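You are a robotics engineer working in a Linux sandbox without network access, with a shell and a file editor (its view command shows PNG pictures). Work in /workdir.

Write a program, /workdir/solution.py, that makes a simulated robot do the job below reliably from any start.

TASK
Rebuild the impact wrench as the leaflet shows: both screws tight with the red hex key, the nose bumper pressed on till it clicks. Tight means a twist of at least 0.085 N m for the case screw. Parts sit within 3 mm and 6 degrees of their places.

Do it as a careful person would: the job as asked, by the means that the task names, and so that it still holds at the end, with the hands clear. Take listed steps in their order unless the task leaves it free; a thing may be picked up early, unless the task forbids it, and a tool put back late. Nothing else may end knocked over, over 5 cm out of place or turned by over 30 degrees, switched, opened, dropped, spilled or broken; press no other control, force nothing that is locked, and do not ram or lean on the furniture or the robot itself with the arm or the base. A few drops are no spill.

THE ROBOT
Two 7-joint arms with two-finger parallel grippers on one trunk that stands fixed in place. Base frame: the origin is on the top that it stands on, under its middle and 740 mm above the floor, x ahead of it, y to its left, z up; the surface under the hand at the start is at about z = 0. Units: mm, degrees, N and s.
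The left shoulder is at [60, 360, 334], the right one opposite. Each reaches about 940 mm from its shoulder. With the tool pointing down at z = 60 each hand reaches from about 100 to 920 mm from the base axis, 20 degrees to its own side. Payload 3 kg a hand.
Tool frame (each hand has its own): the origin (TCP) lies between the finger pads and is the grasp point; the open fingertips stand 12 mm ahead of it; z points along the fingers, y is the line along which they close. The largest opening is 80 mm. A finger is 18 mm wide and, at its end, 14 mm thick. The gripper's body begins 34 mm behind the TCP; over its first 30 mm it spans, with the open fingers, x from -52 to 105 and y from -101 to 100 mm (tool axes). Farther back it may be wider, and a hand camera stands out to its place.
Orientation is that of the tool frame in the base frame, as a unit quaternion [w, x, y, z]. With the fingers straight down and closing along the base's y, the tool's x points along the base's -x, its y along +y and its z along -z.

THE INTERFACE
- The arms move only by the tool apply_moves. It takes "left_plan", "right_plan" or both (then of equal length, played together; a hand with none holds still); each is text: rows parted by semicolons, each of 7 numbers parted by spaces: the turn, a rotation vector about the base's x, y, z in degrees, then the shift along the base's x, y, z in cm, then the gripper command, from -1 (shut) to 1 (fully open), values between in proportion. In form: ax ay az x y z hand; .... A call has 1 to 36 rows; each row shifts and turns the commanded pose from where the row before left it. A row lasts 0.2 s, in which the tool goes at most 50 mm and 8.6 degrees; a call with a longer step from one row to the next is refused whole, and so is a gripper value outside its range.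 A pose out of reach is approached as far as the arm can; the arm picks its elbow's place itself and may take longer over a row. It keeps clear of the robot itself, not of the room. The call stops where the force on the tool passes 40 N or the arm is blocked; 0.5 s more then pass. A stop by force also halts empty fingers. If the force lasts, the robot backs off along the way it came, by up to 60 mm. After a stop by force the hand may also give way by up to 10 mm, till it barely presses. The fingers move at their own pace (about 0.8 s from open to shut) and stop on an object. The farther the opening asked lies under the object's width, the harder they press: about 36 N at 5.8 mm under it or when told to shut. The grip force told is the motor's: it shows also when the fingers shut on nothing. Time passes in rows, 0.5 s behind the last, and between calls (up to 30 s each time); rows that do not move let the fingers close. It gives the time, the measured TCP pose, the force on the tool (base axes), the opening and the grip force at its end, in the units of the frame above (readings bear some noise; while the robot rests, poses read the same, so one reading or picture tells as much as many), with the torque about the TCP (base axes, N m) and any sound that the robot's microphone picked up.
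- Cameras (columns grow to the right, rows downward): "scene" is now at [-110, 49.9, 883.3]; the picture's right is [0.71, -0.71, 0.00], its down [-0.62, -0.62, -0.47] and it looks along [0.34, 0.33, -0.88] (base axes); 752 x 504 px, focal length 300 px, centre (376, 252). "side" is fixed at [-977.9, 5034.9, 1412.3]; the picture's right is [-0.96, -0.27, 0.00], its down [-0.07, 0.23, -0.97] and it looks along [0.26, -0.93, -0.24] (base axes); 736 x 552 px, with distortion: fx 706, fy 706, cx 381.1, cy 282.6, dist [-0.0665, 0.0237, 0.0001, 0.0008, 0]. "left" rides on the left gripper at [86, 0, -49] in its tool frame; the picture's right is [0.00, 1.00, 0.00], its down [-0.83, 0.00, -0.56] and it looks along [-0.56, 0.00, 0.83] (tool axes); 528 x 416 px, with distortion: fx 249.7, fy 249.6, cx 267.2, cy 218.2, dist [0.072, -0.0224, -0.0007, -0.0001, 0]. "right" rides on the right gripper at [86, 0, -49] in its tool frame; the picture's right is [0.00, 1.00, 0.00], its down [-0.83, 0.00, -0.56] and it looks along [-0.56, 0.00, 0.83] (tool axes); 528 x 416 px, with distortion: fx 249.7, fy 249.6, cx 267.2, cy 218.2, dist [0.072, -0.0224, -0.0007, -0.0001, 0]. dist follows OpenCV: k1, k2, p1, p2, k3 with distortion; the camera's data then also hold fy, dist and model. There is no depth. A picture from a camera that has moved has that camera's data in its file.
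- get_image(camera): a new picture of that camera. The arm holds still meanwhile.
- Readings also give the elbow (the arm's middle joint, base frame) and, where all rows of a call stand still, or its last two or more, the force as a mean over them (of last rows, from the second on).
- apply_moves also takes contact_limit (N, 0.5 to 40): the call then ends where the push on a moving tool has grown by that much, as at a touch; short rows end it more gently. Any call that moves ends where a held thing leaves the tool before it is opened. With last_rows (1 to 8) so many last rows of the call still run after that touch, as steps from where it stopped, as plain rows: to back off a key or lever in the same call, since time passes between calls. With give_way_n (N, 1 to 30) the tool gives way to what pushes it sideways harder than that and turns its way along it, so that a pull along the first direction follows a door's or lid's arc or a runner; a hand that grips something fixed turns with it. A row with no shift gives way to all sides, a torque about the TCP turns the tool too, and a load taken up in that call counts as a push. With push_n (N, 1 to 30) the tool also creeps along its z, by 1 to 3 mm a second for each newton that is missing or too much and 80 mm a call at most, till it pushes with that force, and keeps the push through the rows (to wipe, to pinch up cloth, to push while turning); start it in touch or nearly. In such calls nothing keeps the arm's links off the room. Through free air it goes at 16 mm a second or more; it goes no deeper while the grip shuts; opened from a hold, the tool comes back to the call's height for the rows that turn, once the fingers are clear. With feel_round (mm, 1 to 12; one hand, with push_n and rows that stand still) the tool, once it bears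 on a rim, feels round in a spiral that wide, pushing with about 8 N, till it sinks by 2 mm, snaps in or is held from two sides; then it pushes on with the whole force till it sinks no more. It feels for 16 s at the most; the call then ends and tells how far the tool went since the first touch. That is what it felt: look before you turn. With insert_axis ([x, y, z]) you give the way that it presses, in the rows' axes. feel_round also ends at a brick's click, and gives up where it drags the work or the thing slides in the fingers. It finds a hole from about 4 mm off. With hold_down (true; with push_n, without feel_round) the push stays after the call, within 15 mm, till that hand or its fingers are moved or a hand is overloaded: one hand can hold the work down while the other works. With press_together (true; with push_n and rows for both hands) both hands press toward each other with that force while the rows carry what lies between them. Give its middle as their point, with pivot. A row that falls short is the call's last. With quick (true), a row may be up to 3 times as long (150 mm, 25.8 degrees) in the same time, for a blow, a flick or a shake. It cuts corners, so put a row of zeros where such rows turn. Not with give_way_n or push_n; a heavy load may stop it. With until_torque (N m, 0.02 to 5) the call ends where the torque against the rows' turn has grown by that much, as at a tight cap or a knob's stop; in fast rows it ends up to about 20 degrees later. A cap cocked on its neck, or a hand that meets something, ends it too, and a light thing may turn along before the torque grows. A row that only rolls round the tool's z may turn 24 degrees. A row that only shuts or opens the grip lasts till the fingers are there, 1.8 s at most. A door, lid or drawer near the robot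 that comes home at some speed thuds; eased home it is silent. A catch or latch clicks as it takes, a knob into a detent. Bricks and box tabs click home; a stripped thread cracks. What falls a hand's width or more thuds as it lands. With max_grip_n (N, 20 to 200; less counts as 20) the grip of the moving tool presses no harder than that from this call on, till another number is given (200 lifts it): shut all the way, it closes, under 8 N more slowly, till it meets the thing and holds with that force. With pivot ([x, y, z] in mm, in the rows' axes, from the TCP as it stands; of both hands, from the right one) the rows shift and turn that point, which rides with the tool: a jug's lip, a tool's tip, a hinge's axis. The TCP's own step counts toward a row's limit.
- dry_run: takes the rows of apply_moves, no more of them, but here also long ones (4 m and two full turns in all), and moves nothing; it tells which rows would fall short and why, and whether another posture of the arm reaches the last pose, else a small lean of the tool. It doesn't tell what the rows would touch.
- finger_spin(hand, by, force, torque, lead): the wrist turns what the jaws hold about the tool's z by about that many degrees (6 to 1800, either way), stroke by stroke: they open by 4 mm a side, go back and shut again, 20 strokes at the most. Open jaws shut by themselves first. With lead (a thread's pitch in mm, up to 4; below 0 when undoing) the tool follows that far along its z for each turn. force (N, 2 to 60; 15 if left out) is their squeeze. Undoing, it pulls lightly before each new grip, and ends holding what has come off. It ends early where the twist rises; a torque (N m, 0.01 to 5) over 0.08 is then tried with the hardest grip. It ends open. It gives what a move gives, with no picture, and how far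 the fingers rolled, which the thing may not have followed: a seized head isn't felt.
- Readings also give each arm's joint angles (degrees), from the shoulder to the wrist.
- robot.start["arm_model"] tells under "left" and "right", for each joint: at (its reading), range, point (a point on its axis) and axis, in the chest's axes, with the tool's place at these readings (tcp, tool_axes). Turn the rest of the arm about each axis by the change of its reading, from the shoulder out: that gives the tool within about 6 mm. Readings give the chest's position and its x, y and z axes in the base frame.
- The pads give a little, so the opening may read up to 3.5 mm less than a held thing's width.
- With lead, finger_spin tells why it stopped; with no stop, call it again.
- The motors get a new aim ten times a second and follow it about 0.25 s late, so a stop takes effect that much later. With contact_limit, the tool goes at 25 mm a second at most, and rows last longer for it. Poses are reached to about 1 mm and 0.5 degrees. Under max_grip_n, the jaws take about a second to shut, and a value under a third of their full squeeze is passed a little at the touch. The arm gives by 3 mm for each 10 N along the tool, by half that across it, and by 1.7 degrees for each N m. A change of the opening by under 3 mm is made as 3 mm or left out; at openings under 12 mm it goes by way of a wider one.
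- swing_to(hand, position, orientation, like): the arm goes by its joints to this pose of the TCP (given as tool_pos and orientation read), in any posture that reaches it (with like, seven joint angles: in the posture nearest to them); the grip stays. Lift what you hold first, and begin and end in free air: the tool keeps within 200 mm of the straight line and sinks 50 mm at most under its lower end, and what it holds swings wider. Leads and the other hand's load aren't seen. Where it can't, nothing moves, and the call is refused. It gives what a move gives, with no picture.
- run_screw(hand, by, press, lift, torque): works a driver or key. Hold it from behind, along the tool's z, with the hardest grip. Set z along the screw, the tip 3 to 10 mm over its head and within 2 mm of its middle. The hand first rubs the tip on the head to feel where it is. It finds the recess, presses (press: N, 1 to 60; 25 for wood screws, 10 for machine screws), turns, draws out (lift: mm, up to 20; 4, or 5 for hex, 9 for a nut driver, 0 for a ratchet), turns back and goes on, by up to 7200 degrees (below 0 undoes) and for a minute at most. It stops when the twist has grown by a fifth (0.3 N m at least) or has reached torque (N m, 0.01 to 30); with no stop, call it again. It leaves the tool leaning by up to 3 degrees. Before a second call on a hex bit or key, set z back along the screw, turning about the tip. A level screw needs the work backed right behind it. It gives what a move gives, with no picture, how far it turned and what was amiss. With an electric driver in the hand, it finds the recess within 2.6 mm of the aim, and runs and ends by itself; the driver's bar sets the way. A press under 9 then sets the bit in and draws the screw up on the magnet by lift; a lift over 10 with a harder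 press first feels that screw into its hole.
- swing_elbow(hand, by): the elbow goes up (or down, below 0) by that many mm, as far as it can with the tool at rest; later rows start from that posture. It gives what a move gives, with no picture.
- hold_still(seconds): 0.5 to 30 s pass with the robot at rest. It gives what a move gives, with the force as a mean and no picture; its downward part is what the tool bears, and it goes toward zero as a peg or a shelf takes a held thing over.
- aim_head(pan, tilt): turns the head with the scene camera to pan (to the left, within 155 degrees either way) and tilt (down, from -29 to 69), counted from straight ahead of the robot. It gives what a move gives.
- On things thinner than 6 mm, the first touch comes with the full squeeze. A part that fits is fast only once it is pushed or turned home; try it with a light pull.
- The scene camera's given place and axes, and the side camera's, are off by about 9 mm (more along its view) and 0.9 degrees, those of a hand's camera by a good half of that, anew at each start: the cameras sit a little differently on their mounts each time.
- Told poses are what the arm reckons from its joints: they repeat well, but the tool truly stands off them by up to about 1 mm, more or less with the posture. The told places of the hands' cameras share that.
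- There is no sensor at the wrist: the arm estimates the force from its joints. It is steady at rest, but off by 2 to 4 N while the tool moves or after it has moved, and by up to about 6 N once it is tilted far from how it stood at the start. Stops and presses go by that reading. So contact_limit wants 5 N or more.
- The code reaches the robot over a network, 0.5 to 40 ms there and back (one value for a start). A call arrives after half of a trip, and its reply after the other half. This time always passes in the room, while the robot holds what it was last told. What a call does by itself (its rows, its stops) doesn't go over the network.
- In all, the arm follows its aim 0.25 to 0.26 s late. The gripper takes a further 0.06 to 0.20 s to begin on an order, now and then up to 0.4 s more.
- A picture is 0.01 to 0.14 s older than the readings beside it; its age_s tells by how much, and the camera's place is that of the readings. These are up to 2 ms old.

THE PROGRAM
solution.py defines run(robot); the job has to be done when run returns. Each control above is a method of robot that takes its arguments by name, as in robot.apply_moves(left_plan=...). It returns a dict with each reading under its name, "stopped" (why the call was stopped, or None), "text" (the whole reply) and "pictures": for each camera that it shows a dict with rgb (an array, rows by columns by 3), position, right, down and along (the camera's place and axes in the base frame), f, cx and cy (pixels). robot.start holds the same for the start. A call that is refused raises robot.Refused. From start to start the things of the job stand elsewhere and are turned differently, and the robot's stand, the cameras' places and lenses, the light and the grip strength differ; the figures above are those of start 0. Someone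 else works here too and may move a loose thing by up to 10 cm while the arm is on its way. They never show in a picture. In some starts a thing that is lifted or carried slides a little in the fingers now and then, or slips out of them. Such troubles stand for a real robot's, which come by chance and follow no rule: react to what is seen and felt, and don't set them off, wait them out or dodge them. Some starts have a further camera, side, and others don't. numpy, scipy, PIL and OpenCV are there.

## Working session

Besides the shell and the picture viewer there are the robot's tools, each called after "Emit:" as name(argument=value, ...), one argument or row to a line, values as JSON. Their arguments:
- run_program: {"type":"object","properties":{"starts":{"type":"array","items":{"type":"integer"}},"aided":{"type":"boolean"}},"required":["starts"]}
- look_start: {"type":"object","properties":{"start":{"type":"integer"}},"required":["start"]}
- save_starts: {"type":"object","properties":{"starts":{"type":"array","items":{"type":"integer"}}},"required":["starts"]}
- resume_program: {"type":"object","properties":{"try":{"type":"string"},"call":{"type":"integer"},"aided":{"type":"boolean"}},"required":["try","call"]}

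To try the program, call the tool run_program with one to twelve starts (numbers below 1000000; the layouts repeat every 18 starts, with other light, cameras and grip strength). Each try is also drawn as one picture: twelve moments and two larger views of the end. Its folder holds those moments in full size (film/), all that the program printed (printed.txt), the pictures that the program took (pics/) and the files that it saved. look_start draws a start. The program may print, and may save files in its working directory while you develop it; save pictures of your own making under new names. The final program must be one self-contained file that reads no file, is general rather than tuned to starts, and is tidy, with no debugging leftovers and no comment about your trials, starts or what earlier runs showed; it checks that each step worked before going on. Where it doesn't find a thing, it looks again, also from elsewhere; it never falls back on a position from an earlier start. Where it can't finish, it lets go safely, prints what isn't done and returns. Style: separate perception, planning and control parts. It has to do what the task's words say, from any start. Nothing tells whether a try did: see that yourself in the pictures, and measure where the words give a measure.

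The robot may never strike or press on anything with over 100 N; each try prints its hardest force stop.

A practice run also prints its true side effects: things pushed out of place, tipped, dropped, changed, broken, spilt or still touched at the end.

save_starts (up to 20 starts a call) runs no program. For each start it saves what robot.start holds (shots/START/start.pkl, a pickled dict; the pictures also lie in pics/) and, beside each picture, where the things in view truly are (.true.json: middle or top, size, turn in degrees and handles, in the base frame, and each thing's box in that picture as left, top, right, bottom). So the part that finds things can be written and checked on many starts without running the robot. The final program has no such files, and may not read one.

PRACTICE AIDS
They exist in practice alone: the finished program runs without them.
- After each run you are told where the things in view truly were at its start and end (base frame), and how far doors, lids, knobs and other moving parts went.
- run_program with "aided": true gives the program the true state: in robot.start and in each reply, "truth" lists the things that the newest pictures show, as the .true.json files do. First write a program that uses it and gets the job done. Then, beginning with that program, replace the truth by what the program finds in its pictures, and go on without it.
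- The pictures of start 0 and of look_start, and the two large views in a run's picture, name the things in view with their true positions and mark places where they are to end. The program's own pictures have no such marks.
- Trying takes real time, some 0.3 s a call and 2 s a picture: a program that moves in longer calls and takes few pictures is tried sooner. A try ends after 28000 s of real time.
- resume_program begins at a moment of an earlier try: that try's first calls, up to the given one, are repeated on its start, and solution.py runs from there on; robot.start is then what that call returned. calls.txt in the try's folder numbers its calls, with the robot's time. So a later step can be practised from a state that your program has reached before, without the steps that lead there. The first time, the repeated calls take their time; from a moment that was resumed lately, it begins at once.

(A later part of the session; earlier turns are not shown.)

```bash
cd /workdir && cat src/c_eyes.py && cat src/a_head.py
```

```text
class Eyes:
    """Takes pictures with the hands' cameras, and keeps what is known of the bench up to date."""

    SURE = 0.33

    def __init__(self, link, bench):
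        self.link, self.bench = link, bench
        self.cameras = {"left": Camera(), "right": Camera()}

    def look(self, hand):
        picture = self.link.call("get_image", camera=hand.side)["pictures"][hand.side]
        return View(picture, self.cameras[hand.side], hand.gap)

    @staticmethod
    def pads(view):
        return Sighting(view, pads_shape(view.gap), lambda values: inverse(view.camera_at(values)) @ view.tool)

    def place_camera(self, views):
        """Find where a camera sits from where it shows the finger pads, which are the same in all its views."""
        starts = [(0, 0, depth, 0, 0, roll) for depth in range(-32, 33) for roll in (-1, 0, 1)]
        start = best_overlay(self.pads(steady(views)), starts, square(16, 0.8))
        sightings = [self.pads(view) for view in views]
        fit = fit_edges(sightings, start, (5, 5, 8, 0.3, 0.3, 0.5), np.zeros(6), (4, 3, 2, 1.5, 1.5))
        if fit.match < 0.6:
            raise Trouble("a hand's camera does not show its fingers")
        views[0].source.offset = fit.values

    def true_camera(self, views):
        """Find how a camera is turned from pictures of the plate, taken all round one upright axis."""
        camera, plate = views[0].source, self.bench.plate
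        seen = [measure(view, PLATE, plate, [], 7, (-2, 0, 2))[0] for view in views]

        def place(view, values):
            return inverse(view.camera_at(values)) @ nudged(plate, values[6:])

        sightings = [Sighting(view, PLATE, partial(place, view), view.screens) for view in views]
        sightings.append(self.pads(views[0]))
        sigmas, prior = (5, 5, 8, 0.6, 0.6, 0.6, 5, 5, 0.4, 0.01, 0.01, 2), np.zeros(12)
        start = np.r_[camera.offset, np.mean([where[:3, 3] for where in seen], 0) - plate[:3, 3], 0, 0, 0]
        fit = fit_edges(sightings, start, sigmas, prior, (6, 5, 4, 3, 2, 1.5, 1.5))
        if fit.match < 0.5:
            return False
        camera.offset = fit.values[:6]
        self.bench.fixtures[JIG] = nudged(plate, fit.values[6:] * (1, 1, 0, 0, 0, 1))
        return True

    def find_fixtures(self, views):
        """Find the jig, the rack and the leaflet. Whether all three are known now."""
        for shape, level in ((JIG, PLATE_HEIGHT), (RACK, 0), (LEAFLET, 0)):
            found = [judge(views, shape, guess, [], 12, shape.turns) for guess in likely_poses(views, shape, level, 2)]
            where, merit = max(found, key=lambda entry: entry[1], default=(None, 0))
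            if merit > self.SURE:
                self.bench.fixtures[shape] = where
        return all(shape in self.bench.fixtures for shape in (JIG, RACK, LEAFLET))

    def guesses(self, views, kind, area):
        """The poses at which parts of a kind may stand. One that has been carried may have dropped on a fixture."""
        bench, count = self.bench, COUNTS[kind.part] + 3
        poses = likely_poses(views, kind.shape, kind.level, count, area)
        if kind is WASHER and STAND in bench.fixtures:
            poses = [where for where in poses if apart(where, bench.fixtures[STAND]) < 6]
            poses += likely_poses(views, kind.shape, 0, 2, area)
        if kind in (SCREW, KEY):
            holes = moved(bench.fixtures[RACK], SCREW_HOLES if kind is SCREW else [KEY_HOLE, *SCREW_HOLES])
            return [standing(hole, yaw_of(min(poses, key=lambda where: length(where[:3, 3] - hole))))
                    for hole in holes if poses]
        fixtures = Room(bench.ROBOT_FEET + [column for shape, where in bench.fixtures.items() if shape is not STAND
                                            for column in shape.columns(where)])
        for level in (BOARD_HEIGHT, RACK_HEIGHT) if kind.part in bench.carried else ():
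            poses += [where for where in likely_poses(views, kind.shape, level, count, area)
                      if fixtures.distance(where[:3, 3] - (0, 0, 1)) < 0]
        return [where for where in poses if fixtures.distance(where[:3, 3] + (0, 0, 4)) > 3]

    def is_gone(self, views, thing):
        """Whether the pictures show the place of a thing from above, and show it empty."""
        top = moved(thing.pose, thing.kind.shape.patches[0].inside)
        screens = self.bench.screens(thing.pose, thing)

        def is_clear(eye):
            return not any(shape.hides(moved(inverse(where), top), moved(inverse(where), eye)).any()
                           for shape, where in screens)

        above = [view for view in views if apart(view.camera, thing.pose) < view.camera[2, 3] - top[0, 2]]
        showing = [view for view in above if view.shows(top).all() and is_clear(view.camera[:3, 3])]
        return bool(showing) and paint_share(showing, thing.kind.shape.patches[0].paint, top)[0] < 0.2

    def merit_needed(self, views, kind, where):
        """How sure a find has to be: more so if it is one too many, or in a place that has misled before."""
        if min(length(view.camera[:3, 3] - where[:3, 3]) for view in views) > 520:
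            return 1
        if kind.part not in self.bench.missing():
            return 1 if kind.fallen else 0.5
        doubts = sum(thing.kind is kind and apart(where, thing.pose) < 15 for thing in self.bench.doubted)
        return self.SURE + 0.06 * (kind.fallen + doubts)

    def take_stock(self, views, area=BENCH):
        """Forget the loose parts that are not where they were, and add those that stand in new places.

        Gives the poses at which a part that is still missing may be, the likeliest first.
        """
        bench, found, leads = self.bench, [], []
        bench.things = [thing for thing in bench.things if thing.fitted or not self.is_gone(views, thing)]
        fitted = [thing.kind for thing in bench.fitted()]
        kinds = [kind for kind, count in COUNTS.items() if fitted.count(kind) < count]
        for kind in kinds + [kind for kind in FALLEN if kind.part in bench.carried and kind.part in bench.missing()]:
            for guess in self.guesses(views, kind, area):
                if all(apart(guess, thing.pose) > 8 for thing in bench.things):
                    where, merit = judge(views, kind.shape, guess, bench.screens(guess), kind.span, kind.shape.turns)
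                    found.append((where, merit, kind))
        for where, merit, kind in sorted(found, key=lambda entry: -entry[1]):
            if any(apart(where, thing.pose) < (kind.width + thing.kind.width) / 2 - 2 for thing in bench.things):
                continue
            if merit > self.merit_needed(views, kind, where):
                bench.things.append(Thing(kind, where))
            elif merit > 0.2 and all(apart(where, lead) > 50 for _, lead in leads):
                leads.append((kind.part, where))
        return [where for kind, where in leads if kind in bench.missing()]

    def find(self, hand, thing, others=False):
        """Look where a loose thing is, and at the others round it if asked. Whether it is still there."""
        view, shape = self.look(hand), thing.kind.shape
        turns = shape.turns if thing.kind.fallen else (-5, 0, 5) if thing.kind.period else (0,)
        screens = self.bench.screens(thing.pose, thing)
        where, match = measure(view, shape, thing.pose, screens, thing.kind.span, turns, by_colour=True)
        colour = colour_match([view], shape, where[None, :3, 3], yaw_of(where))[0]
        if match * (0.5 + colour) > 0.38:
            thing.pose = view.trusted(thing.pose, where)
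        else:
            self.bench.doubt(thing)
        if others or thing not in self.bench.things:
            self.take_stock([view], thing.pose[:2, 3] + [[-150], [150]])
        return thing in self.bench.things

    @staticmethod
    def held(view, load, screens=()):
        return Sighting(view, load.kind.shape, lambda values: inverse(view.camera) @ view.tool @ load.place(values),
                        [*view.screens, *screens])

    def correct_grip(self, view, hand):
        """Find how the held thing lies between the fingers: about as it was taken, unless it has slid or swung."""
        load, kind = hand.load, hand.load.kind
        sighting = self.held(view, load, self.bench.screens(view.tool))
        sigmas = (0.5 * kind.creep, 0.4, 1.5, 0.4, kind.creep if kind.swing else 0.3, 1.0 if kind.period else 0.01)
        fit = fit_edges([sighting], load.slide, sigmas, np.zeros(6))
        swings = [(0, 0, 0, 0, swing, 0) for swing in np.arange(-kind.swing, kind.swing + 1, 2)]
        aside = np.arange(-4, 4.1) if kind.swing else (-1, -0.5, 0, 0.5, 1)
        start = best_overlay(sighting, swings, lattice(aside, [0], np.arange(-4 if kind.swing else -1, 9, 0.5)))
        slid = fit_edges([sighting], start, sigmas, start * (bool(kind.swing), 0, 1, 0, 1, 0))
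        if slid.match > max(0.4, fit.match + 0.08) and slid.support > 1.25 * fit.support:
            hand.load = Load(load.thing, load.place(slid.values))
            return slid
        if fit.match > 0.3:
            load.slide = fit.values
        return fit

    def refind_grip(self, views, hand):
        """Find anew how a long thing lies in the fingers, from pictures in which it has different backgrounds."""
        sighting = self.held(steady(views), hand.load)
        shifts, sigmas = lattice(np.arange(-5, 6), [0], np.arange(-4, 10, 0.5)), (1.5, 0.4, 1.5, 1, 2, 1)
        starts = [best_overlay(sighting, [(0, 0, 0, roll, swing, 0) for roll in (-4, -2, 0, 2, 4)], shifts)
                  for swing in range(-20, 21, 2)]
        fit = max((fit_edges([sighting], start, sigmas) for start in [hand.load.slide, *starts]),
                  key=lambda fit: fit.support - length(fit.values[:3]))
        if fit.match > 0.4:
            hand.load = Load(hand.load.thing, hand.load.place(fit.values))
        return fit

    def drift(self, view, landmark, screens):
        """The small move from where a landmark was thought to be to where this view shows it.

        The plate is fixed and was measured about as well before, so it counts half.
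        """
        shape, where = landmark
        others = [(thing.kind.shape, thing.pose) for thing in self.bench.fitted() if thing.kind.shape is not shape]
        seen, match = measure(view, shape, where, screens + others, 4, (-1, 0, 1), 0.7)
        share = 0 if match < 0.3 else 0.5 if shape is PLATE else 1
        return nudged(where, share * np.roll(way_between(where, seen), 3) * (1, 1, 0, 0, 0, 1)) @ inverse(where)

    def aim(self, hand, goal, landmark):
        """The pose of the tool that puts the held thing at its goal."""
        view = self.look(hand)
        self.correct_grip(view, hand)
        if landmark:
            goal = self.drift(view, landmark, [(hand.load.kind.shape, view.tool @ inverse(hand.load.grip))]) @ goal
        return goal @ hand.load.grip

    def seated(self, hand, kind, where):
        """The pose of a part if it is seen near a pose on the motor, upright and fully down, else None."""
        turns = (-8, -4, 0, 4, 8) if kind.period else (0,)
        view, patch = self.look(hand), kind.shape.patches[0]
        seen, match = measure(view, kind.shape, where, self.bench.screens(where), 2.4, turns, 1, 1.5)
        colour = paint_share([view], patch.paint, moved(seen, patch.inside))[0]
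        if match * (1 + colour) > 0.76 and abs(seen[2, 3] - where[2, 3]) < 2.5 and tilt_of(seen) < 5:
            return standing((*seen[:2, 3], where[2, 3]), yaw_of(seen))
        return None

    def drive(self, hand, where):
        """The pose near a guess at which the anvil's square drive is seen, or None."""
        seen, match = measure(self.look(hand), DRIVE, where, [], 4, DRIVE.turns, 1)
        return seen if match > 0.45 else None
"""Rebuild the impact wrench on its jig, following the steps of the leaflet.

Lengths are mm, angles degrees and poses 4 x 4 matrices in the base frame.
The sections: geometry, shapes, the parts of the job, perception, planning and control.
"""
from contextlib import suppress
from copy import copy
from dataclasses import dataclass, field, replace
from functools import cached_property, partial
from itertools import groupby, islice, product

import cv2
import numpy as np
from scipy import ndimage
from scipy.spatial.transform import Rotation


class Trouble(Exception):
    """A step did not work out."""


class Refusal(Trouble):
    """The robot would not take a call."""


    """A part is not where it was: it has slipped out of the fingers, or someone has moved it."""

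    def __init__(self, kind, place):
        super().__init__(f"the {kind.name} does not stay where it is meant to be")
        self.kind, self.place = kind, place


# =============================================================================
# Geometry
# =============================================================================

def pose(xyz=(0, 0, 0), turn=(0, 0, 0)):
    """The pose at xyz, turned by a rotation vector."""
    matrix = np.eye(4)
    matrix[:3, :3] = cv2.Rodrigues(np.radians(np.array(turn, float)))[0]
    matrix[:3, 3] = xyz
    return matrix


def standing(xyz, yaw=0.0):
    """The pose of an upright thing."""
    return pose(xyz, (0, 0, yaw))


def pointing_down(xyz, yaw=0.0):
    """The pose of a tool that points down, its camera looking toward the bearing yaw."""
    return standing(xyz, yaw) @ pose(turn=(0, 180, 0))


def shifted(matrix, by):
    return pose(by) @ matrix


def raised(matrix, by):
    return shifted(matrix, (0, 0, by))


def inverse(matrix):
    return np.linalg.inv(matrix)


def moved(matrix, points):
    return np.asarray(points, float) @ matrix[:3, :3].T + matrix[:3, 3]


def turn_between(start, end):
    """The rotation vector, about the base axes, that takes one pose to another."""
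    return Rotation.from_matrix(end[:3, :3] @ start[:3, :3].T).as_rotvec(degrees=True)


def way_between(start, end):
    """The turn and the shift that take one pose to another."""
    return np.r_[turn_between(start, end), end[:3, 3] - start[:3, 3]]


def yaw_of(matrix):
    """The turn about the vertical, for upright things and for tools that point down."""
    return float(np.degrees(np.arctan2(-matrix[0, 1], matrix[1, 1])))


def tilt_of(matrix):
    return float(np.degrees(np.arccos(np.clip(matrix[2, 2], -1, 1))))


def wrapped(angle, period=360.0):
    return (angle + period / 2) % period - period / 2


def length(vector):
    return np.linalg.norm(vector, axis=-1)


def apart(a, b):
    """The level distance between two poses."""
    return float(length(a[:2, 3] - b[:2, 3]))


def heading(angle):
    return np.array([np.cos(np.radians(angle)), np.sin(np.radians(angle)), 0.0])
```

```bash
cd /workdir && cat src/b_parts.py
```

```text
# =============================================================================
# The parts of the job
# =============================================================================

STEEL = Paint((-0.22, -0.34, -0.1), (-0.12, -0.19, 0.9))
SLATE = Paint((-0.23, -0.38, -0.9), (-0.12, -0.22, 0.0))
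BLACK = Paint((-0.25, -0.35, -3.0), (0.05, 0.03, -0.65))
GREY = Paint((-0.25, -0.38, -3.0), (-0.04, -0.11, 0.9))
DULL = Paint((-0.25, -0.38, -3.0), (0.03, -0.02, -0.35))
PAPER = Paint((-0.2, -0.3, -0.2), (-0.08, -0.12, 0.8))
BRASS = Paint((-0.1, 0.25, -0.6), (0.12, 1.5, 0.8))
BLUE = Paint((-1.5, -1.5, -1.5), (-0.24, -0.48, 0.3))
TEAL = Paint((-0.42, -0.42, -1.0), (-0.26, -0.24, 0.2))
ORANGE = Paint((0.15, 0.05, -0.7), (0.5, 0.45, 0.6))
PURPLE = Paint((0.1, -1.0, -1.0), (0.5, -0.5, 0.2))
RED = Paint((0.3, -0.35, -2.5), (3.0, -0.02, 0.3))

PIN_RADIUS, PIN_BEARINGS, HOLE_RADIUS = 13.5, (0, 120, 240), 41.0
PLATE_HEIGHT, BOARD_HEIGHT, RACK_HEIGHT = 70.0, 12.0, 46.0
PLATE_HOLES = (0, HOLE_RADIUS, -1), (0, -HOLE_RADIUS, -1)
KEY_HOLE, SCREW_HOLES = (0, 0, 4), ((0, 75, 4), (0, 125, 4))


def turned(tubes, rims, paint, inside, outside, flanks=()):
    """A round shape of tubes. Its edges and its patch of colour are level circles (radius, z)."""
    patch = Patch(paint, rings(*inside), rings(*outside))
    return Shape(tubes, [circle(radius, z) for radius, z in rims], flanks, [patch])


def hammer_shape():
    body = Tube(25.8, 0, 20, 7.4)
    solids, edges = [body], [circle(25.6, 19.6), circle(7.4, 19.4), circle(25.8, 0.3)]
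    for side in (0, 180):
        lug = np.array([14 * heading(side - 23.5)] + [25.3 * heading(side + a) for a in np.linspace(-23.5, 23.5, 5)]
                       + [14 * heading(side + 23.5)])[:, :2]
        solids.append(Prism(lug, 20, 27))
        edges += border(lug, 26.9)
    return Shape(solids, edges, [body], [Patch(STEEL, rings((12, 20), (21, 20)), rings((35, 12)))],
                 turns=range(-90, 90, 10))


def anvil_shape():
    wings, square = rectangle(5.5, 23.6), rectangle(6.3, 6.3)
    collar, shaft = Tube(11, 0, 7.3), Tube(9.25, 7.3, 35.3)
    edges = border(wings, 7.3) + border(wings, 0.2) + border(square, 48.2) + uprights(square, 35.3, 48)
    edges += [circle(11, 0.2), circle(9.25, 35.3)]
    patch = Patch(BLACK, np.r_[lattice([0], [0], [5, 25, 42]), lattice([0], [-20, -13, 13, 20], [4])],
                  np.r_[lattice([-17, 17], [-17, 0, 17], [3]), lattice([0], [-31, 31], [3])])
    solids = [Prism(wings, 0, 7.3), Prism(square, 35.3, 49), collar, shaft]
    return Shape(solids, edges, [shaft], [patch], range(0, 180, 12), (-10, -5, 0, 5, 10))


def drive_shape():
    """The end of the anvil that stands out of the case, in the anvil's frame."""
    square = rectangle(6.3, 6.3)
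    edges = border(square, 48.8) + uprights(square, 35.3, 48) + [circle(9.25, 35.3)]
    return Shape([Prism(square, 35.3, 49), Tube(9.25, 30, 35.3)], edges, turns=range(-45, 45, 5))


def case_shape():
    solids, flanks = [Tube(31, 0, 77), Tube(16, 77, 91, 10.2)], [Tube(31, 2, 70)]
    rims = (30.9, 76.9), (31.1, 73.1), (31, 1.2), (16, 79.5), (16.1, 90.6), (9.95, 91.1)
    edges = [circle(radius, z) for radius, z in rims]
    for side in (1, -1):
        at = (HOLE_RADIUS * side, 0)
        solids += [Tube(7.4, 0, 59.6, at=at), Prism(rectangle(6, 7.4, (35 * side, 0)), 0, 59.6)]
        edges += [circle(7.35, 59.9, at, (-90 * side, 180 - 90 * side)), circle(3.05, 59.4, at, count=24)]
        edges += [line((31 * side, y, 59.9), (*at[:1], y, 59.9)) for y in (7.35, -7.35)]
        flanks.append(Tube(7.35, 2, 56, at=at))
    patch = Patch(STEEL, rings((25, 78), (13, 90)), rings((50, 75)))
    return Shape(solids, edges, flanks, [patch], turns=range(-90, 90, 6))


def screw_shape():
    edges = [circle(4.65, 71.8), circle(4.7, 65.9), circle(2.75, 71.9), circle(2.6, 0.2)]
    patch = Patch(BLACK, np.r_[lattice([0], [0], [69, 62, 55]), rings((2.5, 70), count=4)], rings((10, 70)))
    return Shape([Tube(4.9, 66, 71.8), Tube(2.9, 0, 66)], edges, [Tube(4.8, 66.5, 71.3), Tube(2.9, 1, 65)], [patch])


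def key_shape():
    edges = [line((-33, y, 114.2), (33, y, 114.2), 20) for y in (7.05, -7.05)] + [circle(2.6, 0.2, count=40)]
    edges += [line((x, -4, z), (x, 4, z), 20) for x in (37.4, -37.4) for z in (115.3, 100.2)]
    patch = Patch(RED, lattice([0, -16, 16, -32, 32], [-2, 2], [112]),
                  np.r_[lattice([-25, 0, 25], [-17, 17], [112]), lattice([-47, 47], [0], [112])])
    return Shape([Prism(rectangle(37.6, 7.3), 100.2, 114.4), Tube(2.7, 0, 101)], edges, [Tube(2.85, 1, 80)], [patch],
                 range(0, 180, 10), (-6, -3, 0, 3, 6))


def plate_shape():
    """The motor's plate with its three pins and two screw holes; its top is at z = 0."""
    middle, ear = 33.8, 8.8
    spread = np.degrees(np.arccos((middle - ear) / HOLE_RADIUS))
    pins = [Tube(2.4, 0, 12, at=PIN_RADIUS * heading(angle)[:2]) for angle in PIN_BEARINGS]
    solids, edges = [Tube(5.2, 0, 10), Tube(middle, -8, 0)] + pins, []
    for side in (90, 270):
        hole = HOLE_RADIUS * heading(side)
        solids.append(Tube(ear, -8, 0, 3.7, hole[:2]))
        edges += [circle(middle, -0.2, arc=(side + spread, side + 180 - spread)), circle(3.75, 0, hole[:2]),
                  circle(ear, -0.2, hole[:2], (side - spread, side + spread))]
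        edges += [line(middle * heading(angle) - (0, 0, 0.2), hole + ear * heading(angle) - (0, 0, 0.2))
                  for angle in (side - spread, side + spread)]
    return Shape(solids, edges, turns=(-1, 0, 1))


def jig_shape():
    """The wrench's motor, grip and battery, clamped on their board, in the frame of the plate."""
    board = rectangle(110, 60, (60, 0))
    solids = [Prism(board, -70, -58), Tube(32, -58, -8), Prism(rectangle(56, 18, (78, 0)), -58, -21),
              Prism(rectangle(13, 8, (55, 0)), -58, -13), Prism(rectangle(13, 30, (145.5, 0)), -58, -8),
              Prism(rectangle(3, 23, (103, 0)), -58, -16), Prism(rectangle(3, 45, (103, 0)), -58, -52)]
    patches = [Patch(STEEL, rings((22, 0), (29, 0)), np.r_[rings((56, 0)), lattice([-41], [-15, 0, 15], [0])]),
               Patch(PURPLE, lattice([140, 151], [-22, 0, 22], [-8]), lattice([145], [-44, 44], [-8]))]
    edges = PLATE.curves + border(board, -58)
    return Shape(solids + PLATE.solids, edges, [], patches, range(0, 360, 8), range(-8, 9, 2))


def rack_shape():
    """The block that holds the key and the screws, in the frame of the key's hole."""
    block = rectangle(18, 85, (0, 60))
    patches = [Patch(TEAL, lattice([11, -11], [10, -18, 40, 100, 138], [46]),
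                     np.r_[lattice([-32, 32], [-10, 60, 130], [46]), lattice([-8, 8], [-37, 157], [46])]),
               Patch(RED, rings((2, 116), count=4), lattice([0], [120], [116]))]
    edges = border(block, 46) + [circle(4, 46, hole[:2]) for hole in (KEY_HOLE, *SCREW_HOLES)]
    return Shape([Prism(block, 0, 46), Prism(rectangle(12, 107, (0, 60)), 0, 6)], edges, [], patches,
                 range(0, 360, 6), range(-4, 5, 2))


def leaflet_shape():
    """The leaflet leans back from its foot; its frame is at the middle of that edge."""
    lean = np.array([[1, 0, 0], [0, 1, 0], [0.51, 0, 1]])
    across = [0, -200, -150, -100, -50, 50, 100, 150, 200]
    patches = [Patch(PAPER, lattice([0], across, [8, 20]) @ lean, lattice([-10, -22], across, [0])),
               Patch(PAPER, *(lattice([0], [-half, half], [8, 30, 60]) @ lean for half in (202, 222)))]
    steps = [Prism(rectangle(96.5 - 8.5 * step, 210, (96.5 + 8.5 * step, 0)), 0, 33.2 * (step + 1))
             for step in range(8)]
    return Shape(steps, patches=patches, yaws=range(-30, 31, 2))


def pads_shape(gap):
    """The edges of the black finger pads that the hand's camera sees, in the tool frame."""
    runs = [((8.1, 2.5, 9.9), (8.1, 9, 9.9), 9), ((8.1, 9.7, 9), (8.1, 9.7, -5), 12),
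            ((6, 8.1, -6), (-7, 8.1, -6), 12), ((-8.1, 1.5, -6), (-8.1, 7.5, -6), 8)]
    edges = [line(*(np.add(end, (0, gap / 2, 0)) * (1, side, 1) for end in ends), count)
             for *ends, count in runs for side in (1, -1)]
    return Shape([Tube(1, -100, -99)], edges)


def fingers_shape(gap):
    """What the fingers hide from the hand's camera, in the tool frame."""
    pieces = [(9, 0, 12, -10, 11), (10, 2, 18, -18, 8), (10, 6, 28, -28, -8), (10, 12, 40, -45, -20)]
    return Shape([Prism(rectangle(half_x, (outer - inner) / 2, (0, side * (gap + inner + outer) / 2)), low, high)
                  for half_x, inner, outer, low, high in pieces for side in (1, -1)])


PLATE = plate_shape()
JIG, RACK, LEAFLET, DRIVE = jig_shape(), rack_shape(), leaflet_shape(), drive_shape()
STAND = Shape([Tube(14, 0, 15), Prism(rectangle(12, 34), 0, 5)])


@dataclass(eq=False)
class Kind:
    """A kind of loose part. Its frame is at the middle of its foot."""
    name: str
    shape: Shape
    width: float            # across the place where it is gripped
    floor: float            # how far above its foot the fingertips stay
    period: float = 0       # the turn after which it looks the same; 0 if it is round
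    level: float = 0        # the height of its foot where it waits
    sunk: float = 0         # how deep it stands in its holder there
    turns: tuple = ()       # the only bearings from which it can be gripped, if there are such
    swing: float = 0        # how far it may swing between the pads
    hold: float = 0         # how far along its x it is gripped
    slide: float = 0        # how far off the middle of the pads it is best held
    creep: float = 1        # how readily it shifts between the pads in use
    part: "Kind" = None     # for a part that has fallen over, its kind when it is upright
    handy: bool = False     # whether one hand is enough to stand it up again

    def __post_init__(self):
        self.fallen, self.part = self.part is not None, self.part or self
        self.height = self.shape.corners[:, 2].max()
        self.reach = self.shape.reach
        self.span = max(8, self.height / 4) if self.fallen else 5
        self.opening, self.release = self.width + (28 if len(self.turns) > 2 else 16), self.width + 8
        self.close_look = max(40, self.height + 12 - self.floor, self.sunk + 5)
        self.hovers = (max(120 - self.floor - self.level, self.close_look + 25), self.close_look + 25,
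                       max(self.close_look, self.sunk + 20))


GEAR = Kind("planet gear",
            turned([Tube(7.8, 0, 9.7, 2.9)], [(2.5, 9.8), (7.55, 10.1)], BRASS, [(5, 9.5)], [(15, 5)]), 16.3, 1.5)
SPINDLE = Kind("ring gear spindle",
               turned([Tube(26.9, 0, 16.2), Tube(6.9, 16, 60.5), Tube(3.8, 60, 67.8)],
                      [(26.9, 16.2), (26.8, 1), (2.75, 68)],
                      SLATE, [(13, 16), (22, 16)], [(36, 8)], [Tube(6.8, 16, 60)]), 13.9, 36, swing=10)
SEAT = Kind("spring seat",
            turned([Tube(17.9, 0, 2.7), Tube(10.4, 2.7, 12, 7.4)], [(17.85, 2.6), (10.3, 12.3), (7.2, 11.8)],
                   STEEL, [(14.5, 3), (9, 12)], [(25, 2)]), 21.4, 5)
SPRING = Kind("hammer spring",
              turned([Tube(16.1, 0, 20.4, 13)], [(15.95, 20.4), (12.85, 20.3), (16, 3.15)],
                     BLUE, [(14.5, 19), (14.5, 10)], [(25, 10)], [Tube(16, 2, 19)]), 33, 8)
HAMMER = Kind("striking hammer", hammer_shape(), 52, 3, 180)
ANVIL = Kind("square drive anvil", anvil_shape(), 18.4, 14, 180, swing=10)
WASHER = Kind("thrust washer",
              turned([Tube(17.8, 0, 3, 10.2)], [(17.7, 3.3), (10.2, 3.5)], ORANGE, [(14, 3)], [(24, 3), (4, 3)]),
              36, -3.5, level=12, sunk=4, swing=66)
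CASE = Kind("hammer case", case_shape(), 32, 80.5, 180, swing=10)
SCREW = Kind("case screw", screw_shape(), 10, 63, level=4, sunk=42, swing=14, slide=3)
KEY = Kind("red hex key", key_shape(), 15, 98, 180, level=4, sunk=42, turns=(0, 180), swing=10, creep=3)
BUMPER = Kind("nose bumper",
              turned([Tube(21.3, 0, 11.6, 16.4)], [(21.35, 11.6), (16.1, 12), (21.2, 1.8)],
                     BLACK, [(19, 11), (19, 3)], [(29, 6), (5, 3)], [Tube(21, 0, 11)]), 43, 1.5)
COUNTS = {GEAR: 3, SPINDLE: 1, SEAT: 1, SPRING: 1, HAMMER: 1, ANVIL: 1, WASHER: 1, CASE: 1, SCREW: 2, KEY: 1, BUMPER: 1}


def fallen(part, width, floor, shape, turns=(0, 180), handy=False):
    """The kind of a part as it lies after a fall."""
    return Kind(f"fallen {part.name}", shape, width, floor, 360 * bool(turns), turns=turns, part=part, handy=handy)


def fallen_screw():
    patch = Patch(BLACK, lattice([0], [0], [36, 3, 14, 25, 47, 58, 69]),
                  np.r_[lattice([0], [-9, 9], [10, 35, 60]), lattice([0], [0], [-7, 79])])
    whole = Shape(SCREW.shape.solids, SCREW.shape.curves, SCREW.shape.flanks, [patch])
    return fallen(SCREW, 6, 0.7, Fallen(whole, 88.3, 0, (0, 0, 36), turns=(-3, 0, 3, 177, 180, 183)), ASKEW)


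def fallen_keys():
    """The key lies flat, is propped on one end of its handle, or stands on its handle."""
    neck = Tube(5.6, 83, 96)
    edges = [line((-31, y, z), (31, y, z), 20) for y in (6, -6) for z in (97, 115)] + [circle(2.6, 0.2, count=16)]
    edges += [line((x, y, 101), (x, y, 112)) for x in (37.4, -37.4) for y in (7.1, -7.1)] + [circle(4.5, 82, count=16)]
    edges += [line((x, -4, z), (x, 4, z)) for x in (37.4, -37.4) for z in (98.5, 114.5)]
    whole = partial(Shape, [*KEY.shape.solids, neck], edges, [*KEY.shape.flanks, neck])
    flat = [Patch(DULL, lattice([0], [0], [65, 10, 25, 45, 78]), lattice([-10, 10], [0], [20, 45, 70])),
            Patch(RED, lattice([0, -15, 15, -32, 32], [0], [107]), lattice([-25, 25], [0], [88, 125]))]
    propped = [Patch(RED, lattice([-27, -34, -15, 0, 15], [0], [107]), lattice([-34], [-25, 25], [107])),
               Patch(DULL, lattice([0], [0], [10, 25, 40, 55]), lattice([0], [-10, 10], [15, 45]))]
    headlong = [Patch(RED, np.r_[lattice([0], [5], [100]), lattice([-33, -20, 20, 33], [-3, 3], [101])],
                      lattice([-32, 32], [-14, 14], [105]))]
    return [fallen(KEY, 6, 1, Fallen(whole(flat), 90, 90, (0, 0, 65)), ASKEW),
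            fallen(KEY, 15, 60, Fallen(whole(propped), 69.5, 0, (-27, 0, 107))),
            fallen(KEY, 6, 80, Fallen(whole(headlong), 180, 90, (0, 0, 0), turns=range(-8, 9, 2)))]


def fallen_spindle():
    solids = SPINDLE.shape.solids
    patch = Patch(GREY, np.r_[lattice([0, -18], [0, -18, 18], [8]), lattice([0], [0], [40, 50, 60])],
                  np.r_[lattice([0], [-35, 35], [8]), lattice([0], [-16, 16], [45, 60])])
    whole = Shape(solids, [circle(26.9, 16.2), circle(26.9, 0), circle(3.8, 67.8)], solids[:2], [patch])
    return fallen(SPINDLE, 54, 14, Fallen(whole, 115, 0, (0, 0, 8)))


def fallen_anvil():
    patch = Patch(BLACK, np.r_[lattice([0], [0], [20, 10, 30, 42]), lattice([0], [-20, -13, 13, 20], [4])],
                  np.r_[lattice([0], [-18, 18], [20, 30, 42]), lattice([0], [0], [-9, 57])])
    edges = ANVIL.shape.curves + uprights(rectangle(5.5, 23.6), 0, 7.3)
    whole = Shape(ANVIL.shape.solids, edges, ANVIL.shape.flanks, [patch])
    shape = Fallen(whole, 93.6, 0, (0, 0, 24), range(0, 360, 6), range(-12, 13, 4), (-13, -6.5, 6.5, 13))
    return fallen(ANVIL, ANVIL.width, 1, shape, handy=True)


def fallen_case():
    """The case can roll till one of its ears meets the bench, so only its round edges count."""
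    patch = Patch(GREY, np.r_[lattice([0], [0], [45, 5, 88]), lattice([-26, 26], [0], [6, 70])],
                  np.r_[lattice([-32, 32], [0], [92]), lattice([-20, 20], [0], [-22]), lattice([0], [0], [112])])
    whole = Shape(CASE.shape.solids, CASE.shape.curves[:6], [Tube(31, 2, 72), Tube(16, 78, 90)], [patch])
    shape = Fallen(whole, 90, 90, (0, 0, 45), range(0, 360, 15), range(0, 360, 6))
    return replace(fallen(CASE, CASE.width, 19, shape, handy=True), hold=44.5)


def on_its_rim(part, paint, radius, height, bore):
    """A round part that stands like a wheel."""
    tube, inner, outer = Tube(radius, 0, height, bore), 0.82 * radius, radius + 5.5
    inside = np.r_[lattice([-inner], [0], [height / 2]), lattice([0], [-inner, inner], [height / 2]),
                   lattice([-0.6 * radius], [-0.6 * radius, 0.6 * radius], [0.3 * height, 0.7 * height])]
    outside = np.r_[lattice([0], [-outer, outer], [0.2 * height, 0.8 * height]),
                    lattice([-inner], [0], [-0.6 * radius, height + 0.6 * radius])]
    edges = [circle(rim, z) for rim in (radius, bore) for z in (0, height)]
    whole = Shape([tube], edges, [tube], [Patch(paint, inside, outside)])
    shape = Fallen(whole, 90, 0, (0, 0, height / 2), range(0, 180, 15), range(-30, 31, 6))
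    return fallen(part, part.width, max(1, radius - 8.7), shape, handy=True)


def upside_down(part, radius, floor):
    """A steel part that shows the flat underside of its widest tube."""
    patch = Patch(GREY, rings((10, 0), (radius - 3, 0)), rings((radius + 8, 0)))
    whole = Shape(part.shape.solids, [circle(radius, 0.6), circle(7.4, 0.4)], part.shape.flanks, [patch])
    return fallen(part, 2 * radius, floor, Fallen(whole, 180, 0, (0, 0, 0), (0,), (0,)), ())


# The fingers turn a thin rod into line as they shut, so it can also be gripped askew.
ASKEW = (0, 180, 22, -22, 158, -158, 45, -45, 135, -135)
FALLEN = [fallen_screw(), *fallen_keys(), fallen_spindle(), fallen_anvil(), fallen_case(),
          on_its_rim(GEAR, BRASS, 7.95, 10, 2.6), on_its_rim(SPRING, BLUE, 15.9, 20.4, 13),
          on_its_rim(HAMMER, GREY, 25.8, 20, 7.4), on_its_rim(BUMPER, BLACK, 21.3, 11.8, 16.2),
          upside_down(HAMMER, 25.8, 13), upside_down(SEAT, 17.9, 4)]
```

```bash
cd /workdir && sed -n 1,420p src/d_plan.py
```

```text
# =============================================================================
# Planning
# =============================================================================

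def joint_turns(axis, angles):
    """Rotation matrices about y or z, one for each angle."""
    c, s = np.cos(np.radians(angles)), np.sin(np.radians(angles))
    o, i = np.zeros_like(c), np.ones_like(c)
    rows = [c, o, s, o, i, o, -s, o, c] if axis == "y" else [c, -s, o, s, c, o, o, o, i]
    return np.stack(rows, -1).reshape(np.shape(angles) + (3, 3))


class Kinematics:
    """One arm. With all joints at zero it points straight up, its axes along z and y in turn."""

    AXES = "zyzyzyz"

    def __init__(self, model, chest):
        frame, points, signs = np.eye(4), [], []
        for point, axis, reading, name in zip(model["point"], model["axis"], model["at"], self.AXES):
            points.append(moved(frame, point))
            signs.append(np.sign((frame[:3, :3] @ axis)["xyz".index(name)]))
            undo = pose(point, -reading * np.array(axis) / length(axis)) @ pose(-np.array(point))
            frame = frame @ undo
        self.signs = np.array(signs)
        self.range = np.array(model["range"], float)
        self.shoulder = points[0] + chest
        flat = np.array([1, 0, 1])
        self.upper = (points[3] - points[0]) * flat
        self.fore = (points[5] - points[3]) * flat
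        self.wrist = (moved(frame, model["tcp"]) - points[5]) * flat

    def links(self, joints):
        """Orientations and origins of the seven links, for many postures. The last is the tool."""
        angles = np.atleast_2d(joints) * self.signs
        turn, place, links = np.eye(3), np.tile(self.shoulder, (len(angles), 1)), []
        for index, axis in enumerate(self.AXES):
            offset = {3: self.upper, 4: self.fore, 6: self.wrist}.get(index)
            if offset is not None:
                place = place + turn @ offset
            turn = turn @ joint_turns(axis, angles[:, index])
            links.append((turn, place))
        return links

    def tool(self, joints):
        turn, place = self.links(joints)[6]
        matrix = pose(place[0])
        matrix[:3, :3] = turn[0]
        return matrix

    def margin(self, joints):
        """How far the nearest joint is from its end."""
        return np.minimum(joints - self.range[:, 0], self.range[:, 1] - joints).min(-1)

    def postures(self, tool, step=3.0):
        """The postures that reach a pose, sampled along the range of the last joint."""
        q7 = np.arange(self.range[6, 0] + 1, self.range[6, 1], step) * self.signs[6]
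        hand = tool[:3, :3] @ joint_turns("z", -q7)
        back = np.einsum("nji,nj->ni", hand, self.shoulder - (tool[:3, 3] - hand @ self.wrist))
        upper, fore = length(self.upper), length(self.fore)
        straight = np.arctan2(self.upper[0], self.upper[2]) - np.arctan2(self.fore[0], self.fore[2])
        found = []
        with np.errstate(invalid="ignore", divide="ignore"):
            bend = np.arccos((length(back) ** 2 - upper ** 2 - fore ** 2) / (2 * upper * fore))
            q4 = np.degrees(straight + bend)
            seen = -joint_turns("y", -q4) @ self.upper - self.fore
            spread = np.arccos(seen[:, 2] / np.hypot(back[:, 0], back[:, 2]))
            for side in (1, -1):
                q6 = np.degrees(side * spread - np.arctan2(back[:, 0], back[:, 2]))
                level = np.einsum("nij,nj->ni", joint_turns("y", q6), back)
                q5 = np.degrees(np.arctan2(0, seen[:, 0]) - np.arctan2(level[:, 1], level[:, 0]))
                lower = joint_turns("y", q4) @ joint_turns("z", q5) @ joint_turns("y", q6)
                arm = hand @ lower.transpose(0, 2, 1)
                for lean in (1, -1):
                    q1 = np.degrees(np.arctan2(lean * arm[:, 1, 2], lean * arm[:, 0, 2]))
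                    q2 = lean * np.degrees(np.arccos(arm[:, 2, 2]))
                    q3 = np.degrees(np.arctan2(lean * arm[:, 2, 1], -lean * arm[:, 2, 0]))
                    found.append(np.stack([q1, q2, q3, q4, wrapped(q5), wrapped(q6), q7], -1) * self.signs)
            found = np.concatenate(found)
            return found[self.margin(found) > 1]

    def follow(self, joints, tool):
        """The posture that the arm slides into on a straight way to a pose, or None."""
        joints = np.array(joints, float)
        for _ in range(150):
            links = self.links(joints)
            now = self.tool(joints)
            error = np.r_[tool[:3, 3] - now[:3, 3], 200 * np.radians(turn_between(now, tool))]
            if length(error) < 0.3:
                return joints
            axes = np.array([turn[0][:, "xyz".index(name)] for (turn, _), name in zip(links, self.AXES)])
            axes *= self.signs[:, None]
            arms = now[:3, 3] - np.array([place[0] for _, place in links])
            jacobian = np.r_[np.cross(axes, arms).T, 200 * axes.T]
            error *= min(1, 20 / length(error))
            joints += np.degrees(jacobian.T @ np.linalg.solve(jacobian @ jacobian.T + 25 * np.eye(6), error))
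            if self.margin(joints) < 0.5:
                return None
        return None


def along(start, end, radius, count):
    return [(*point, radius) for point in np.linspace(start, end, count)]


# Spheres (x, y, z, radius) that cover the links, in the links' own frames.
LINK_SPHERES = {
    0: along((0, 0, -270), (0, 0, -60), 65, 5) + along((0, -70, 0), (0, 70, 0), 62, 3),
    2: along((0, 0, 110), (0, 0, 240), 62, 3) + along((82, -55, 316), (82, 55, 316), 58, 3),
    4: along((0, 0, -290), (0, 0, -190), 58, 3) + along((0, -5, 0), (0, 80, 0), 50, 3)
       + along((0, 70, -140), (0, 85, -70), 35, 2),
    5: along((-88, 0, -35), (-88, 0, 60), 48, 3),
    6: along((0, -80, -85), (0, 80, -85), 27, 7) + along((0, -82, -55), (0, 82, -55), 25, 7)
       + along((-33, 0, -62), (88, 0, -55), 22, 5) + along((0, -65, -120), (0, 65, -120), 26, 2)
       + along((0, -40, -12), (0, 40, -12), 24, 3),
}
FINGERTIP = 12.0
PALM = 34.0


def box_points(low, high, step=7.0):
    """Points on the faces of a box."""
    ticks = [np.linspace(a, b, int(np.ceil((b - a) / step)) + 1) for a, b in zip(low, high)]
    grid = np.stack(np.meshgrid(*ticks), -1).reshape(-1, 3)
    return grid[(np.isclose(grid, low) | np.isclose(grid, high)).any(1)]


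def finger_boxes(gap):
    """Boxes (low corner, high corner) round the fingers, in the tool frame."""
    half = gap / 2
    one = [((-9, half, -8), (9, half + 14, FINGERTIP)), ((-10.5, half, -PALM), (10.5, half + 26, -8))]
    return one + [((a[0], -b[1], a[2]), (b[0], -a[1], b[2])) for a, b in one]


HAND_BOXES = [((-24, -102, -62), (24, 102, -PALM)), ((-53, -20, -62), (-24, 20, -42)),
              ((64, -18, -62), (94, 18, -PALM)), ((94, -18, -70), (108, 18, -50))]
WRIST_BOXES = [((-32, -102, -110), (32, 102, -62)), ((-53, -50, -200), (108, 50, -62))]
HAND_BODY = np.concatenate([box_points(*box, 10) for box in HAND_BOXES])


def hand_points(gap):
    return np.concatenate([HAND_BODY] + [box_points(*box) for box in finger_boxes(gap)])


def hand_distance(points, gap):
    """How near points, given in the tool frame, come to a hand. It is zero if one lies inside."""
    low, high = np.array(HAND_BOXES + WRIST_BOXES + finger_boxes(gap), float).transpose(1, 0, 2)
    return length(points[:, None] - np.clip(points[:, None], low, high)).min()


class Room:
    """What stands on the bench, as upright columns with rounded corners."""

    def __init__(self, columns):
        self.columns = np.array(columns, float).reshape(-1, 7)

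    def distance(self, points, far=60.0):
        """From each point to the nearest column, or far if none is nearer."""
        flat = points.reshape(-1, 3)
        nearest = np.full(len(flat), float(far))
        low, high = flat.min(0), flat.max(0)
        for x, y, yaw, half_x, half_y, radius, top in self.columns:
            reach = np.hypot(half_x, half_y) + radius + far
            if top + far < low[2] or np.any(low[:2] - reach > (x, y)) or np.any(high[:2] + reach < (x, y)):
                continue
            c, s, _ = heading(yaw)
            dx, dy, over = flat[:, 0] - x, flat[:, 1] - y, flat[:, 2] - top
            u, v = np.abs(c * dx + s * dy) - half_x, np.abs(c * dy - s * dx) - half_y
            aside = np.hypot(np.maximum(u, 0), np.maximum(v, 0)) + np.minimum(np.maximum(u, v), 0) - radius
            gap = np.hypot(np.maximum(aside, 0), np.maximum(over, 0)) + np.minimum(np.maximum(aside, over), 0)
            nearest = np.minimum(nearest, gap)
        return nearest.reshape(points.shape[:-1])


@dataclass(eq=False)
class Thing:
    kind: Kind
    pose: np.ndarray
    fitted: bool = False


class Load:
    """A thing in the fingers: its pose in the tool frame when it was taken, and its slide since then."""

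    def __init__(self, thing, taken):
        self.thing, self.kind, self.taken, self.slide = thing, thing.kind, taken, np.zeros(6)
        self.touch = pose((0, 0, 6), (0, np.degrees(np.arctan2(-taken[0, 2], -taken[2, 2])), 0))

    def place(self, slide):
        """Its pose in the tool frame after a slide. The slide's origin is where the pads touch, its z points down."""
        return self.touch @ pose(slide[:3], slide[3:]) @ inverse(self.touch) @ self.taken

    @property
    def grip(self):
        """The pose of the tool in the thing's frame."""
        return inverse(self.place(self.slide))


class Bench:
    """What is known of the places of things. A thing that a hand holds is not among them."""

    # Loose things may get moved, so ways through the air keep above the tallest of them.
    COVER = Room([(350, 50, 0, 300, 600, 0, 92)])
    # The wall behind the bench, the posts at its ends and what stands on the next benches.
    SHED = [(840, 0, 0, 100, 3000, 0, 3000), *((840, y, 0, 200, 300, 0, 3000) for y in (1000, -1000)),
            *((400, y, 0, 500, 450, 0, 260) for y in (1400, -1400))]
    ROBOT_FEET = [(0, 0, 0, 0, 0, 45, 100), (60, 360, 0, 0, 0, 72, 141), (60, -360, 0, 0, 0, 72, 141)]
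    FAR_SIDE = [(720 + 8.5 * step, 50, 0, 220 - 8.5 * step, 650, 0, 33 * (step + 1)) for step in range(8)]

    def __init__(self):
        self.fixtures = {}
        self.things = []
        self.carried = set()    # the kinds that have been in the fingers, and so may have fallen
        self.doubted = []       # the things that may have been seen wrongly

    @property
    def plate(self):
        return self.fixtures[JIG]

    def resolve(self, seat):
        """A seat that is given in the frame of its base, in the robot's frame."""
        places = dict(self.shapes(*self.loose()))
        base = places.get(seat.base, self.plate)
        where = base @ seat.pose
        aside = (places.get(seat.over, where) - where)[:3, 3] * (0.5, 0.5, 0)
        return replace(seat, pose=shifted(where, aside), landmark=(seat.base, base))

    def loose(self, kind=None):
        return [thing for thing in self.things if not thing.fitted and kind in (None, thing.kind.part)]

    def fitted(self):
        return [thing for thing in self.things if thing.fitted]

    def doubt(self, thing):
        self.things.remove(thing)
        self.doubted.append(thing)

    def missing(self):
        return [kind for kind, count in COUNTS.items() if sum(thing.kind.part is kind for thing in self.things) < count]

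    def height_at(self, where, within=50):
        """The top of the parts that stand near a place."""
        near = [thing for thing in self.things if apart(thing.pose, where) < within]
        return max((thing.pose[2, 3] + thing.kind.height for thing in near), default=0)

    def shapes(self, *without):
        """The shapes and poses of all that stands on the bench."""
        parts = [(thing.kind.shape, thing.pose) for thing in self.things if thing not in without]
        return [*self.fixtures.items(), *parts]

    def screens(self, where, *without):
        """The shapes and poses of what may hide a place from a hand's camera."""
        return [(shape, at) for shape, at in self.shapes(*without)
                if apart(at, where) < shape.reach + 90 and shape is not LEAFLET]

    def room(self, *without):
        """All that is in the way. Till the leaflet is found, the whole far side of the bench counts as taken.

        What the things that are left out stand on counts as a little lower, so that the fingers may come near to it.
        """
        feet = [thing.pose[2, 3] for thing in without if thing in self.things]
        columns = [(*column[:6], column[6] - 3 * any(abs(column[6] - foot) < 0.6 for foot in feet))
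                   for shape, where in self.shapes(*without) for column in shape.columns(where)]
        return Room(columns + self.SHED + ([] if LEAFLET in self.fixtures else self.FAR_SIDE))


@dataclass
class Seat:
    """Where a thing belongs. It meets the work when its foot is entry above there, and clears all at top."""
    pose: np.ndarray
    entry: float
    top: float
    period: float = 0       # the turn after which the thing fits again; 0 if it fits at any turn
    base: Shape = PLATE     # what the seat is on
    over: Shape = None      # a part with play that it has to slip over; it meets that half way
    drop: float = 0         # how far the thing sinks once it is let go
    ends: tuple = ()        # points of the plate; it is to end at the nearest, drawing its base along
    straight: bool = False  # whether the fingers have to point along the thing
    cramped: str = ""       # the side of an arm that has no room to work there
    landmark: tuple = None  # the shape and the pose of the base, once they are known

    @property
    def hovers(self):
        return self.top + 22, self.top + 10, max(self.entry + 10, self.top - 25)

    def admits(self, where):
        """Whether a thing at this pose is near enough to the seat's, and turned as it should be."""
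        turn = wrapped(yaw_of(where) - yaw_of(self.pose), self.period) if self.period else 0
        return apart(where, self.pose) < 4 and abs(turn) < 4


def steps_through(stops, step):
    """Postures on the straight lines through these, at most step degrees apart."""
    legs = [np.linspace(a, b, int(np.abs(b - a).max() / step) + 2)[1:] for a, b in zip(stops, stops[1:])]
    return np.concatenate([stops[:1], *legs])


class ArmPlanner:
    """Chooses postures and ways for one arm that keep clear of the room and of the robot."""

    MAST = np.array(along((3, 0, 105), (-135, 0, 830), 26, 28) + along((-60, 0, 100), (60, 0, 100), 26, 5)
                    + [(0, 0, 35, 50)])
    PEDESTALS = Room([(60, y, 0, 0, 0, 91, 141) for y in (360, -360)])
    PARKS = [np.array([turn, -20, -80 - turn, 105, 0, 80, -60.0]) for turn in (40, 10, 70)]

    def __init__(self, kinematics):
        self.kinematics = kinematics
        self.random = np.random.default_rng(0)
        self.barred = []    # postures that the robot has refused to take

    def spheres(self, joints, load=()):
        """Centres, radii and links of the spheres that cover the arm and its load."""
        links = self.kinematics.links(joints)
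        centres, radii, owners = [], [], []
        for index, spheres in LINK_SPHERES.items():
            spheres = np.array(spheres + (list(load) if index == 6 else []), float)
            if index < 6:
                spheres[:, 1] *= self.kinematics.signs[0]
            turn, place = links[index]
            centres.append(np.einsum("nij,kj->nki", turn, spheres[:, :3]) + place[:, None])
            radii.append(spheres[:, 3])
            owners.append(np.full(len(spheres), index))
        return np.concatenate(centres, 1), np.concatenate(radii), np.concatenate(owners)

    def body(self, joints, with_hand=True):
        """The arm as spheres, for the other arm to avoid."""
        centres, radii, owners = self.spheres(joints)
        return np.c_[centres[0], radii][with_hand | (owners < 6)]

    def clearance(self, joints, room, other, load=(), with_hand=True):
        """The smallest gap round the arm in each posture. The robot guards itself, so its gaps count for more."""
        centres, radii, owners = self.spheres(joints, load)
        moving = (owners > 0) & (with_hand | (owners < 6))
        to_room = np.minimum(room.distance(centres[:, moving], 110), centres[:, moving, 2]) - radii[moving]
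        outer, inner = owners >= 5, owners == 0
        own = length(centres[:, outer, None] - centres[:, None, inner]) - radii[outer, None] - radii[inner]
        fixed = np.r_[self.MAST, other + (0, 0, 0, 7)]
        others = length(centres[:, owners > 0, None] - fixed[:, :3]) - radii[owners > 0, None] - fixed[:, 3]
        pedestals = self.PEDESTALS.distance(centres[:, moving], 110) - radii[moving]
        to_robot = np.minimum.reduce([own.min((1, 2)), others.min((1, 2)), pedestals.min(1)])
        return np.minimum(to_room.min(1), to_robot + 12)

    def awkwardness(self, joints):
        """Zero for an arm that lies in one upright plane with its joints far from their ends."""
        joints = np.atleast_2d(joints)
        swivel = np.abs(joints[:, 2]) + np.abs(joints[:, 4])
        stretched = np.maximum(0, 60 - joints[:, 3])
        return 0.15 * swivel + 1.5 * np.maximum(0, 12 - self.kinematics.margin(joints)) + 0.6 * stretched

    def posture_for(self, tools, room, other, now):
        """The cost and the posture from which the arm best slides through these poses in turn, or None."""
        options = self.kinematics.postures(tools[0])
        for joints in self.barred:
            options = options[np.abs(options - joints)[:, :6].max(1) > 12]
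        if not len(options):
            return None
        costs = self.awkwardness(options) + 0.05 * np.abs(options - now).max(1)
        order = np.argsort(costs)[:70]
        gaps = self.clearance(options[order], room, other, with_hand=False)
        order = order[np.argsort(costs[order] + np.maximum(0, 40 - gaps))][:np.count_nonzero(gaps > 12)]
        best = None
        for index in order[np.unique(np.geomspace(1, len(order), 5).astype(int)) - 1] if len(order) else []:
            if best and costs[index] > best[0] - 3:
                break
            way = [options[index]]
            for tool in tools[1:]:
                way.append(self.kinematics.follow(way[-1], tool))
                if way[-1] is None:
                    break
            else:
                gap = self.clearance(np.array(way), room, other, with_hand=False).min()
                strain = self.awkwardness(np.array(way))
                cost = costs[index] + strain.max() - strain[0] + max(0, 40 - gap) + 3 * max(0, 22 - gap)
                if gap > 12 and (best is None or cost < best[0]):
                    best = (cost, way[0])
        return best

    def way(self, start, end, rooms, other, load=()):
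        """Postures to go through, joint by joint in straight lines, from one posture to another, or None."""
        ends = [self.clearance(np.array([start, end]), room, other, load) for room in rooms]

        def clear(steps):
            """Whether each posture keeps its distance. Near the ends that may be as small as it is there."""
            good = np.ones(len(steps), bool)
            for room, gaps in zip(rooms, ends):
                needed = [gap - 3 + 0.4 * np.abs(steps - posture).max(1) for posture, gap in zip((start, end), gaps)]
                good &= self.clearance(steps, room, other, load) >= np.minimum(25, np.minimum(*needed))
            return good

        def free(*stops):
            steps = steps_through(stops, 2)
            return clear(steps[::6]).all() and clear(steps).all()

        if free(start, end):
            return [end]
        lifted = [[self.kinematics.follow(posture, raised(self.kinematics.tool(posture), by)) for by in (50, 110, 180)]
                  for posture in (start, end)]
        for first, second in zip(*lifted):
            for stops in ([first], [second], [first, second]):
                if all(stop is not None for stop in stops) and free(start, *stops, end):
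                    return stops + [end]
        folded = [np.array([posture[0] + share * posture[2], -15, 0, 115, 0, 60, posture[6]])
                  for share in (1, 0) for posture in (start, (start + end) / 2, end)]
        for stops in ([folded[1]], [folded[0]], [folded[2]], folded[0:3:2], [folded[4]], folded[3::2]):
            if self.kinematics.margin(np.array(stops)).min() > 5 and free(start, *stops, end):
                return stops + [end]
        stops, way = self.explored(start, end, clear), [start]
        while stops:
            last = max(index for index, stop in enumerate(stops) if index == 0 or free(way[-1], stop))
            way, stops = way + [stops[last]], stops[last + 1:]
        return way[1:] or None

    def explored(self, start, end, clear):
        """Grow branches from both postures toward random ones. The stops after the start once two meet, or None."""
        low, high = self.kinematics.range.T + np.array([[8], [-8]])
        trees = [[start]], [[end]]
        for attempt in range(400):
            aim = np.clip(self.random.normal(start + self.random.uniform() * (end - start), 8 + attempt / 6), low, high)
```

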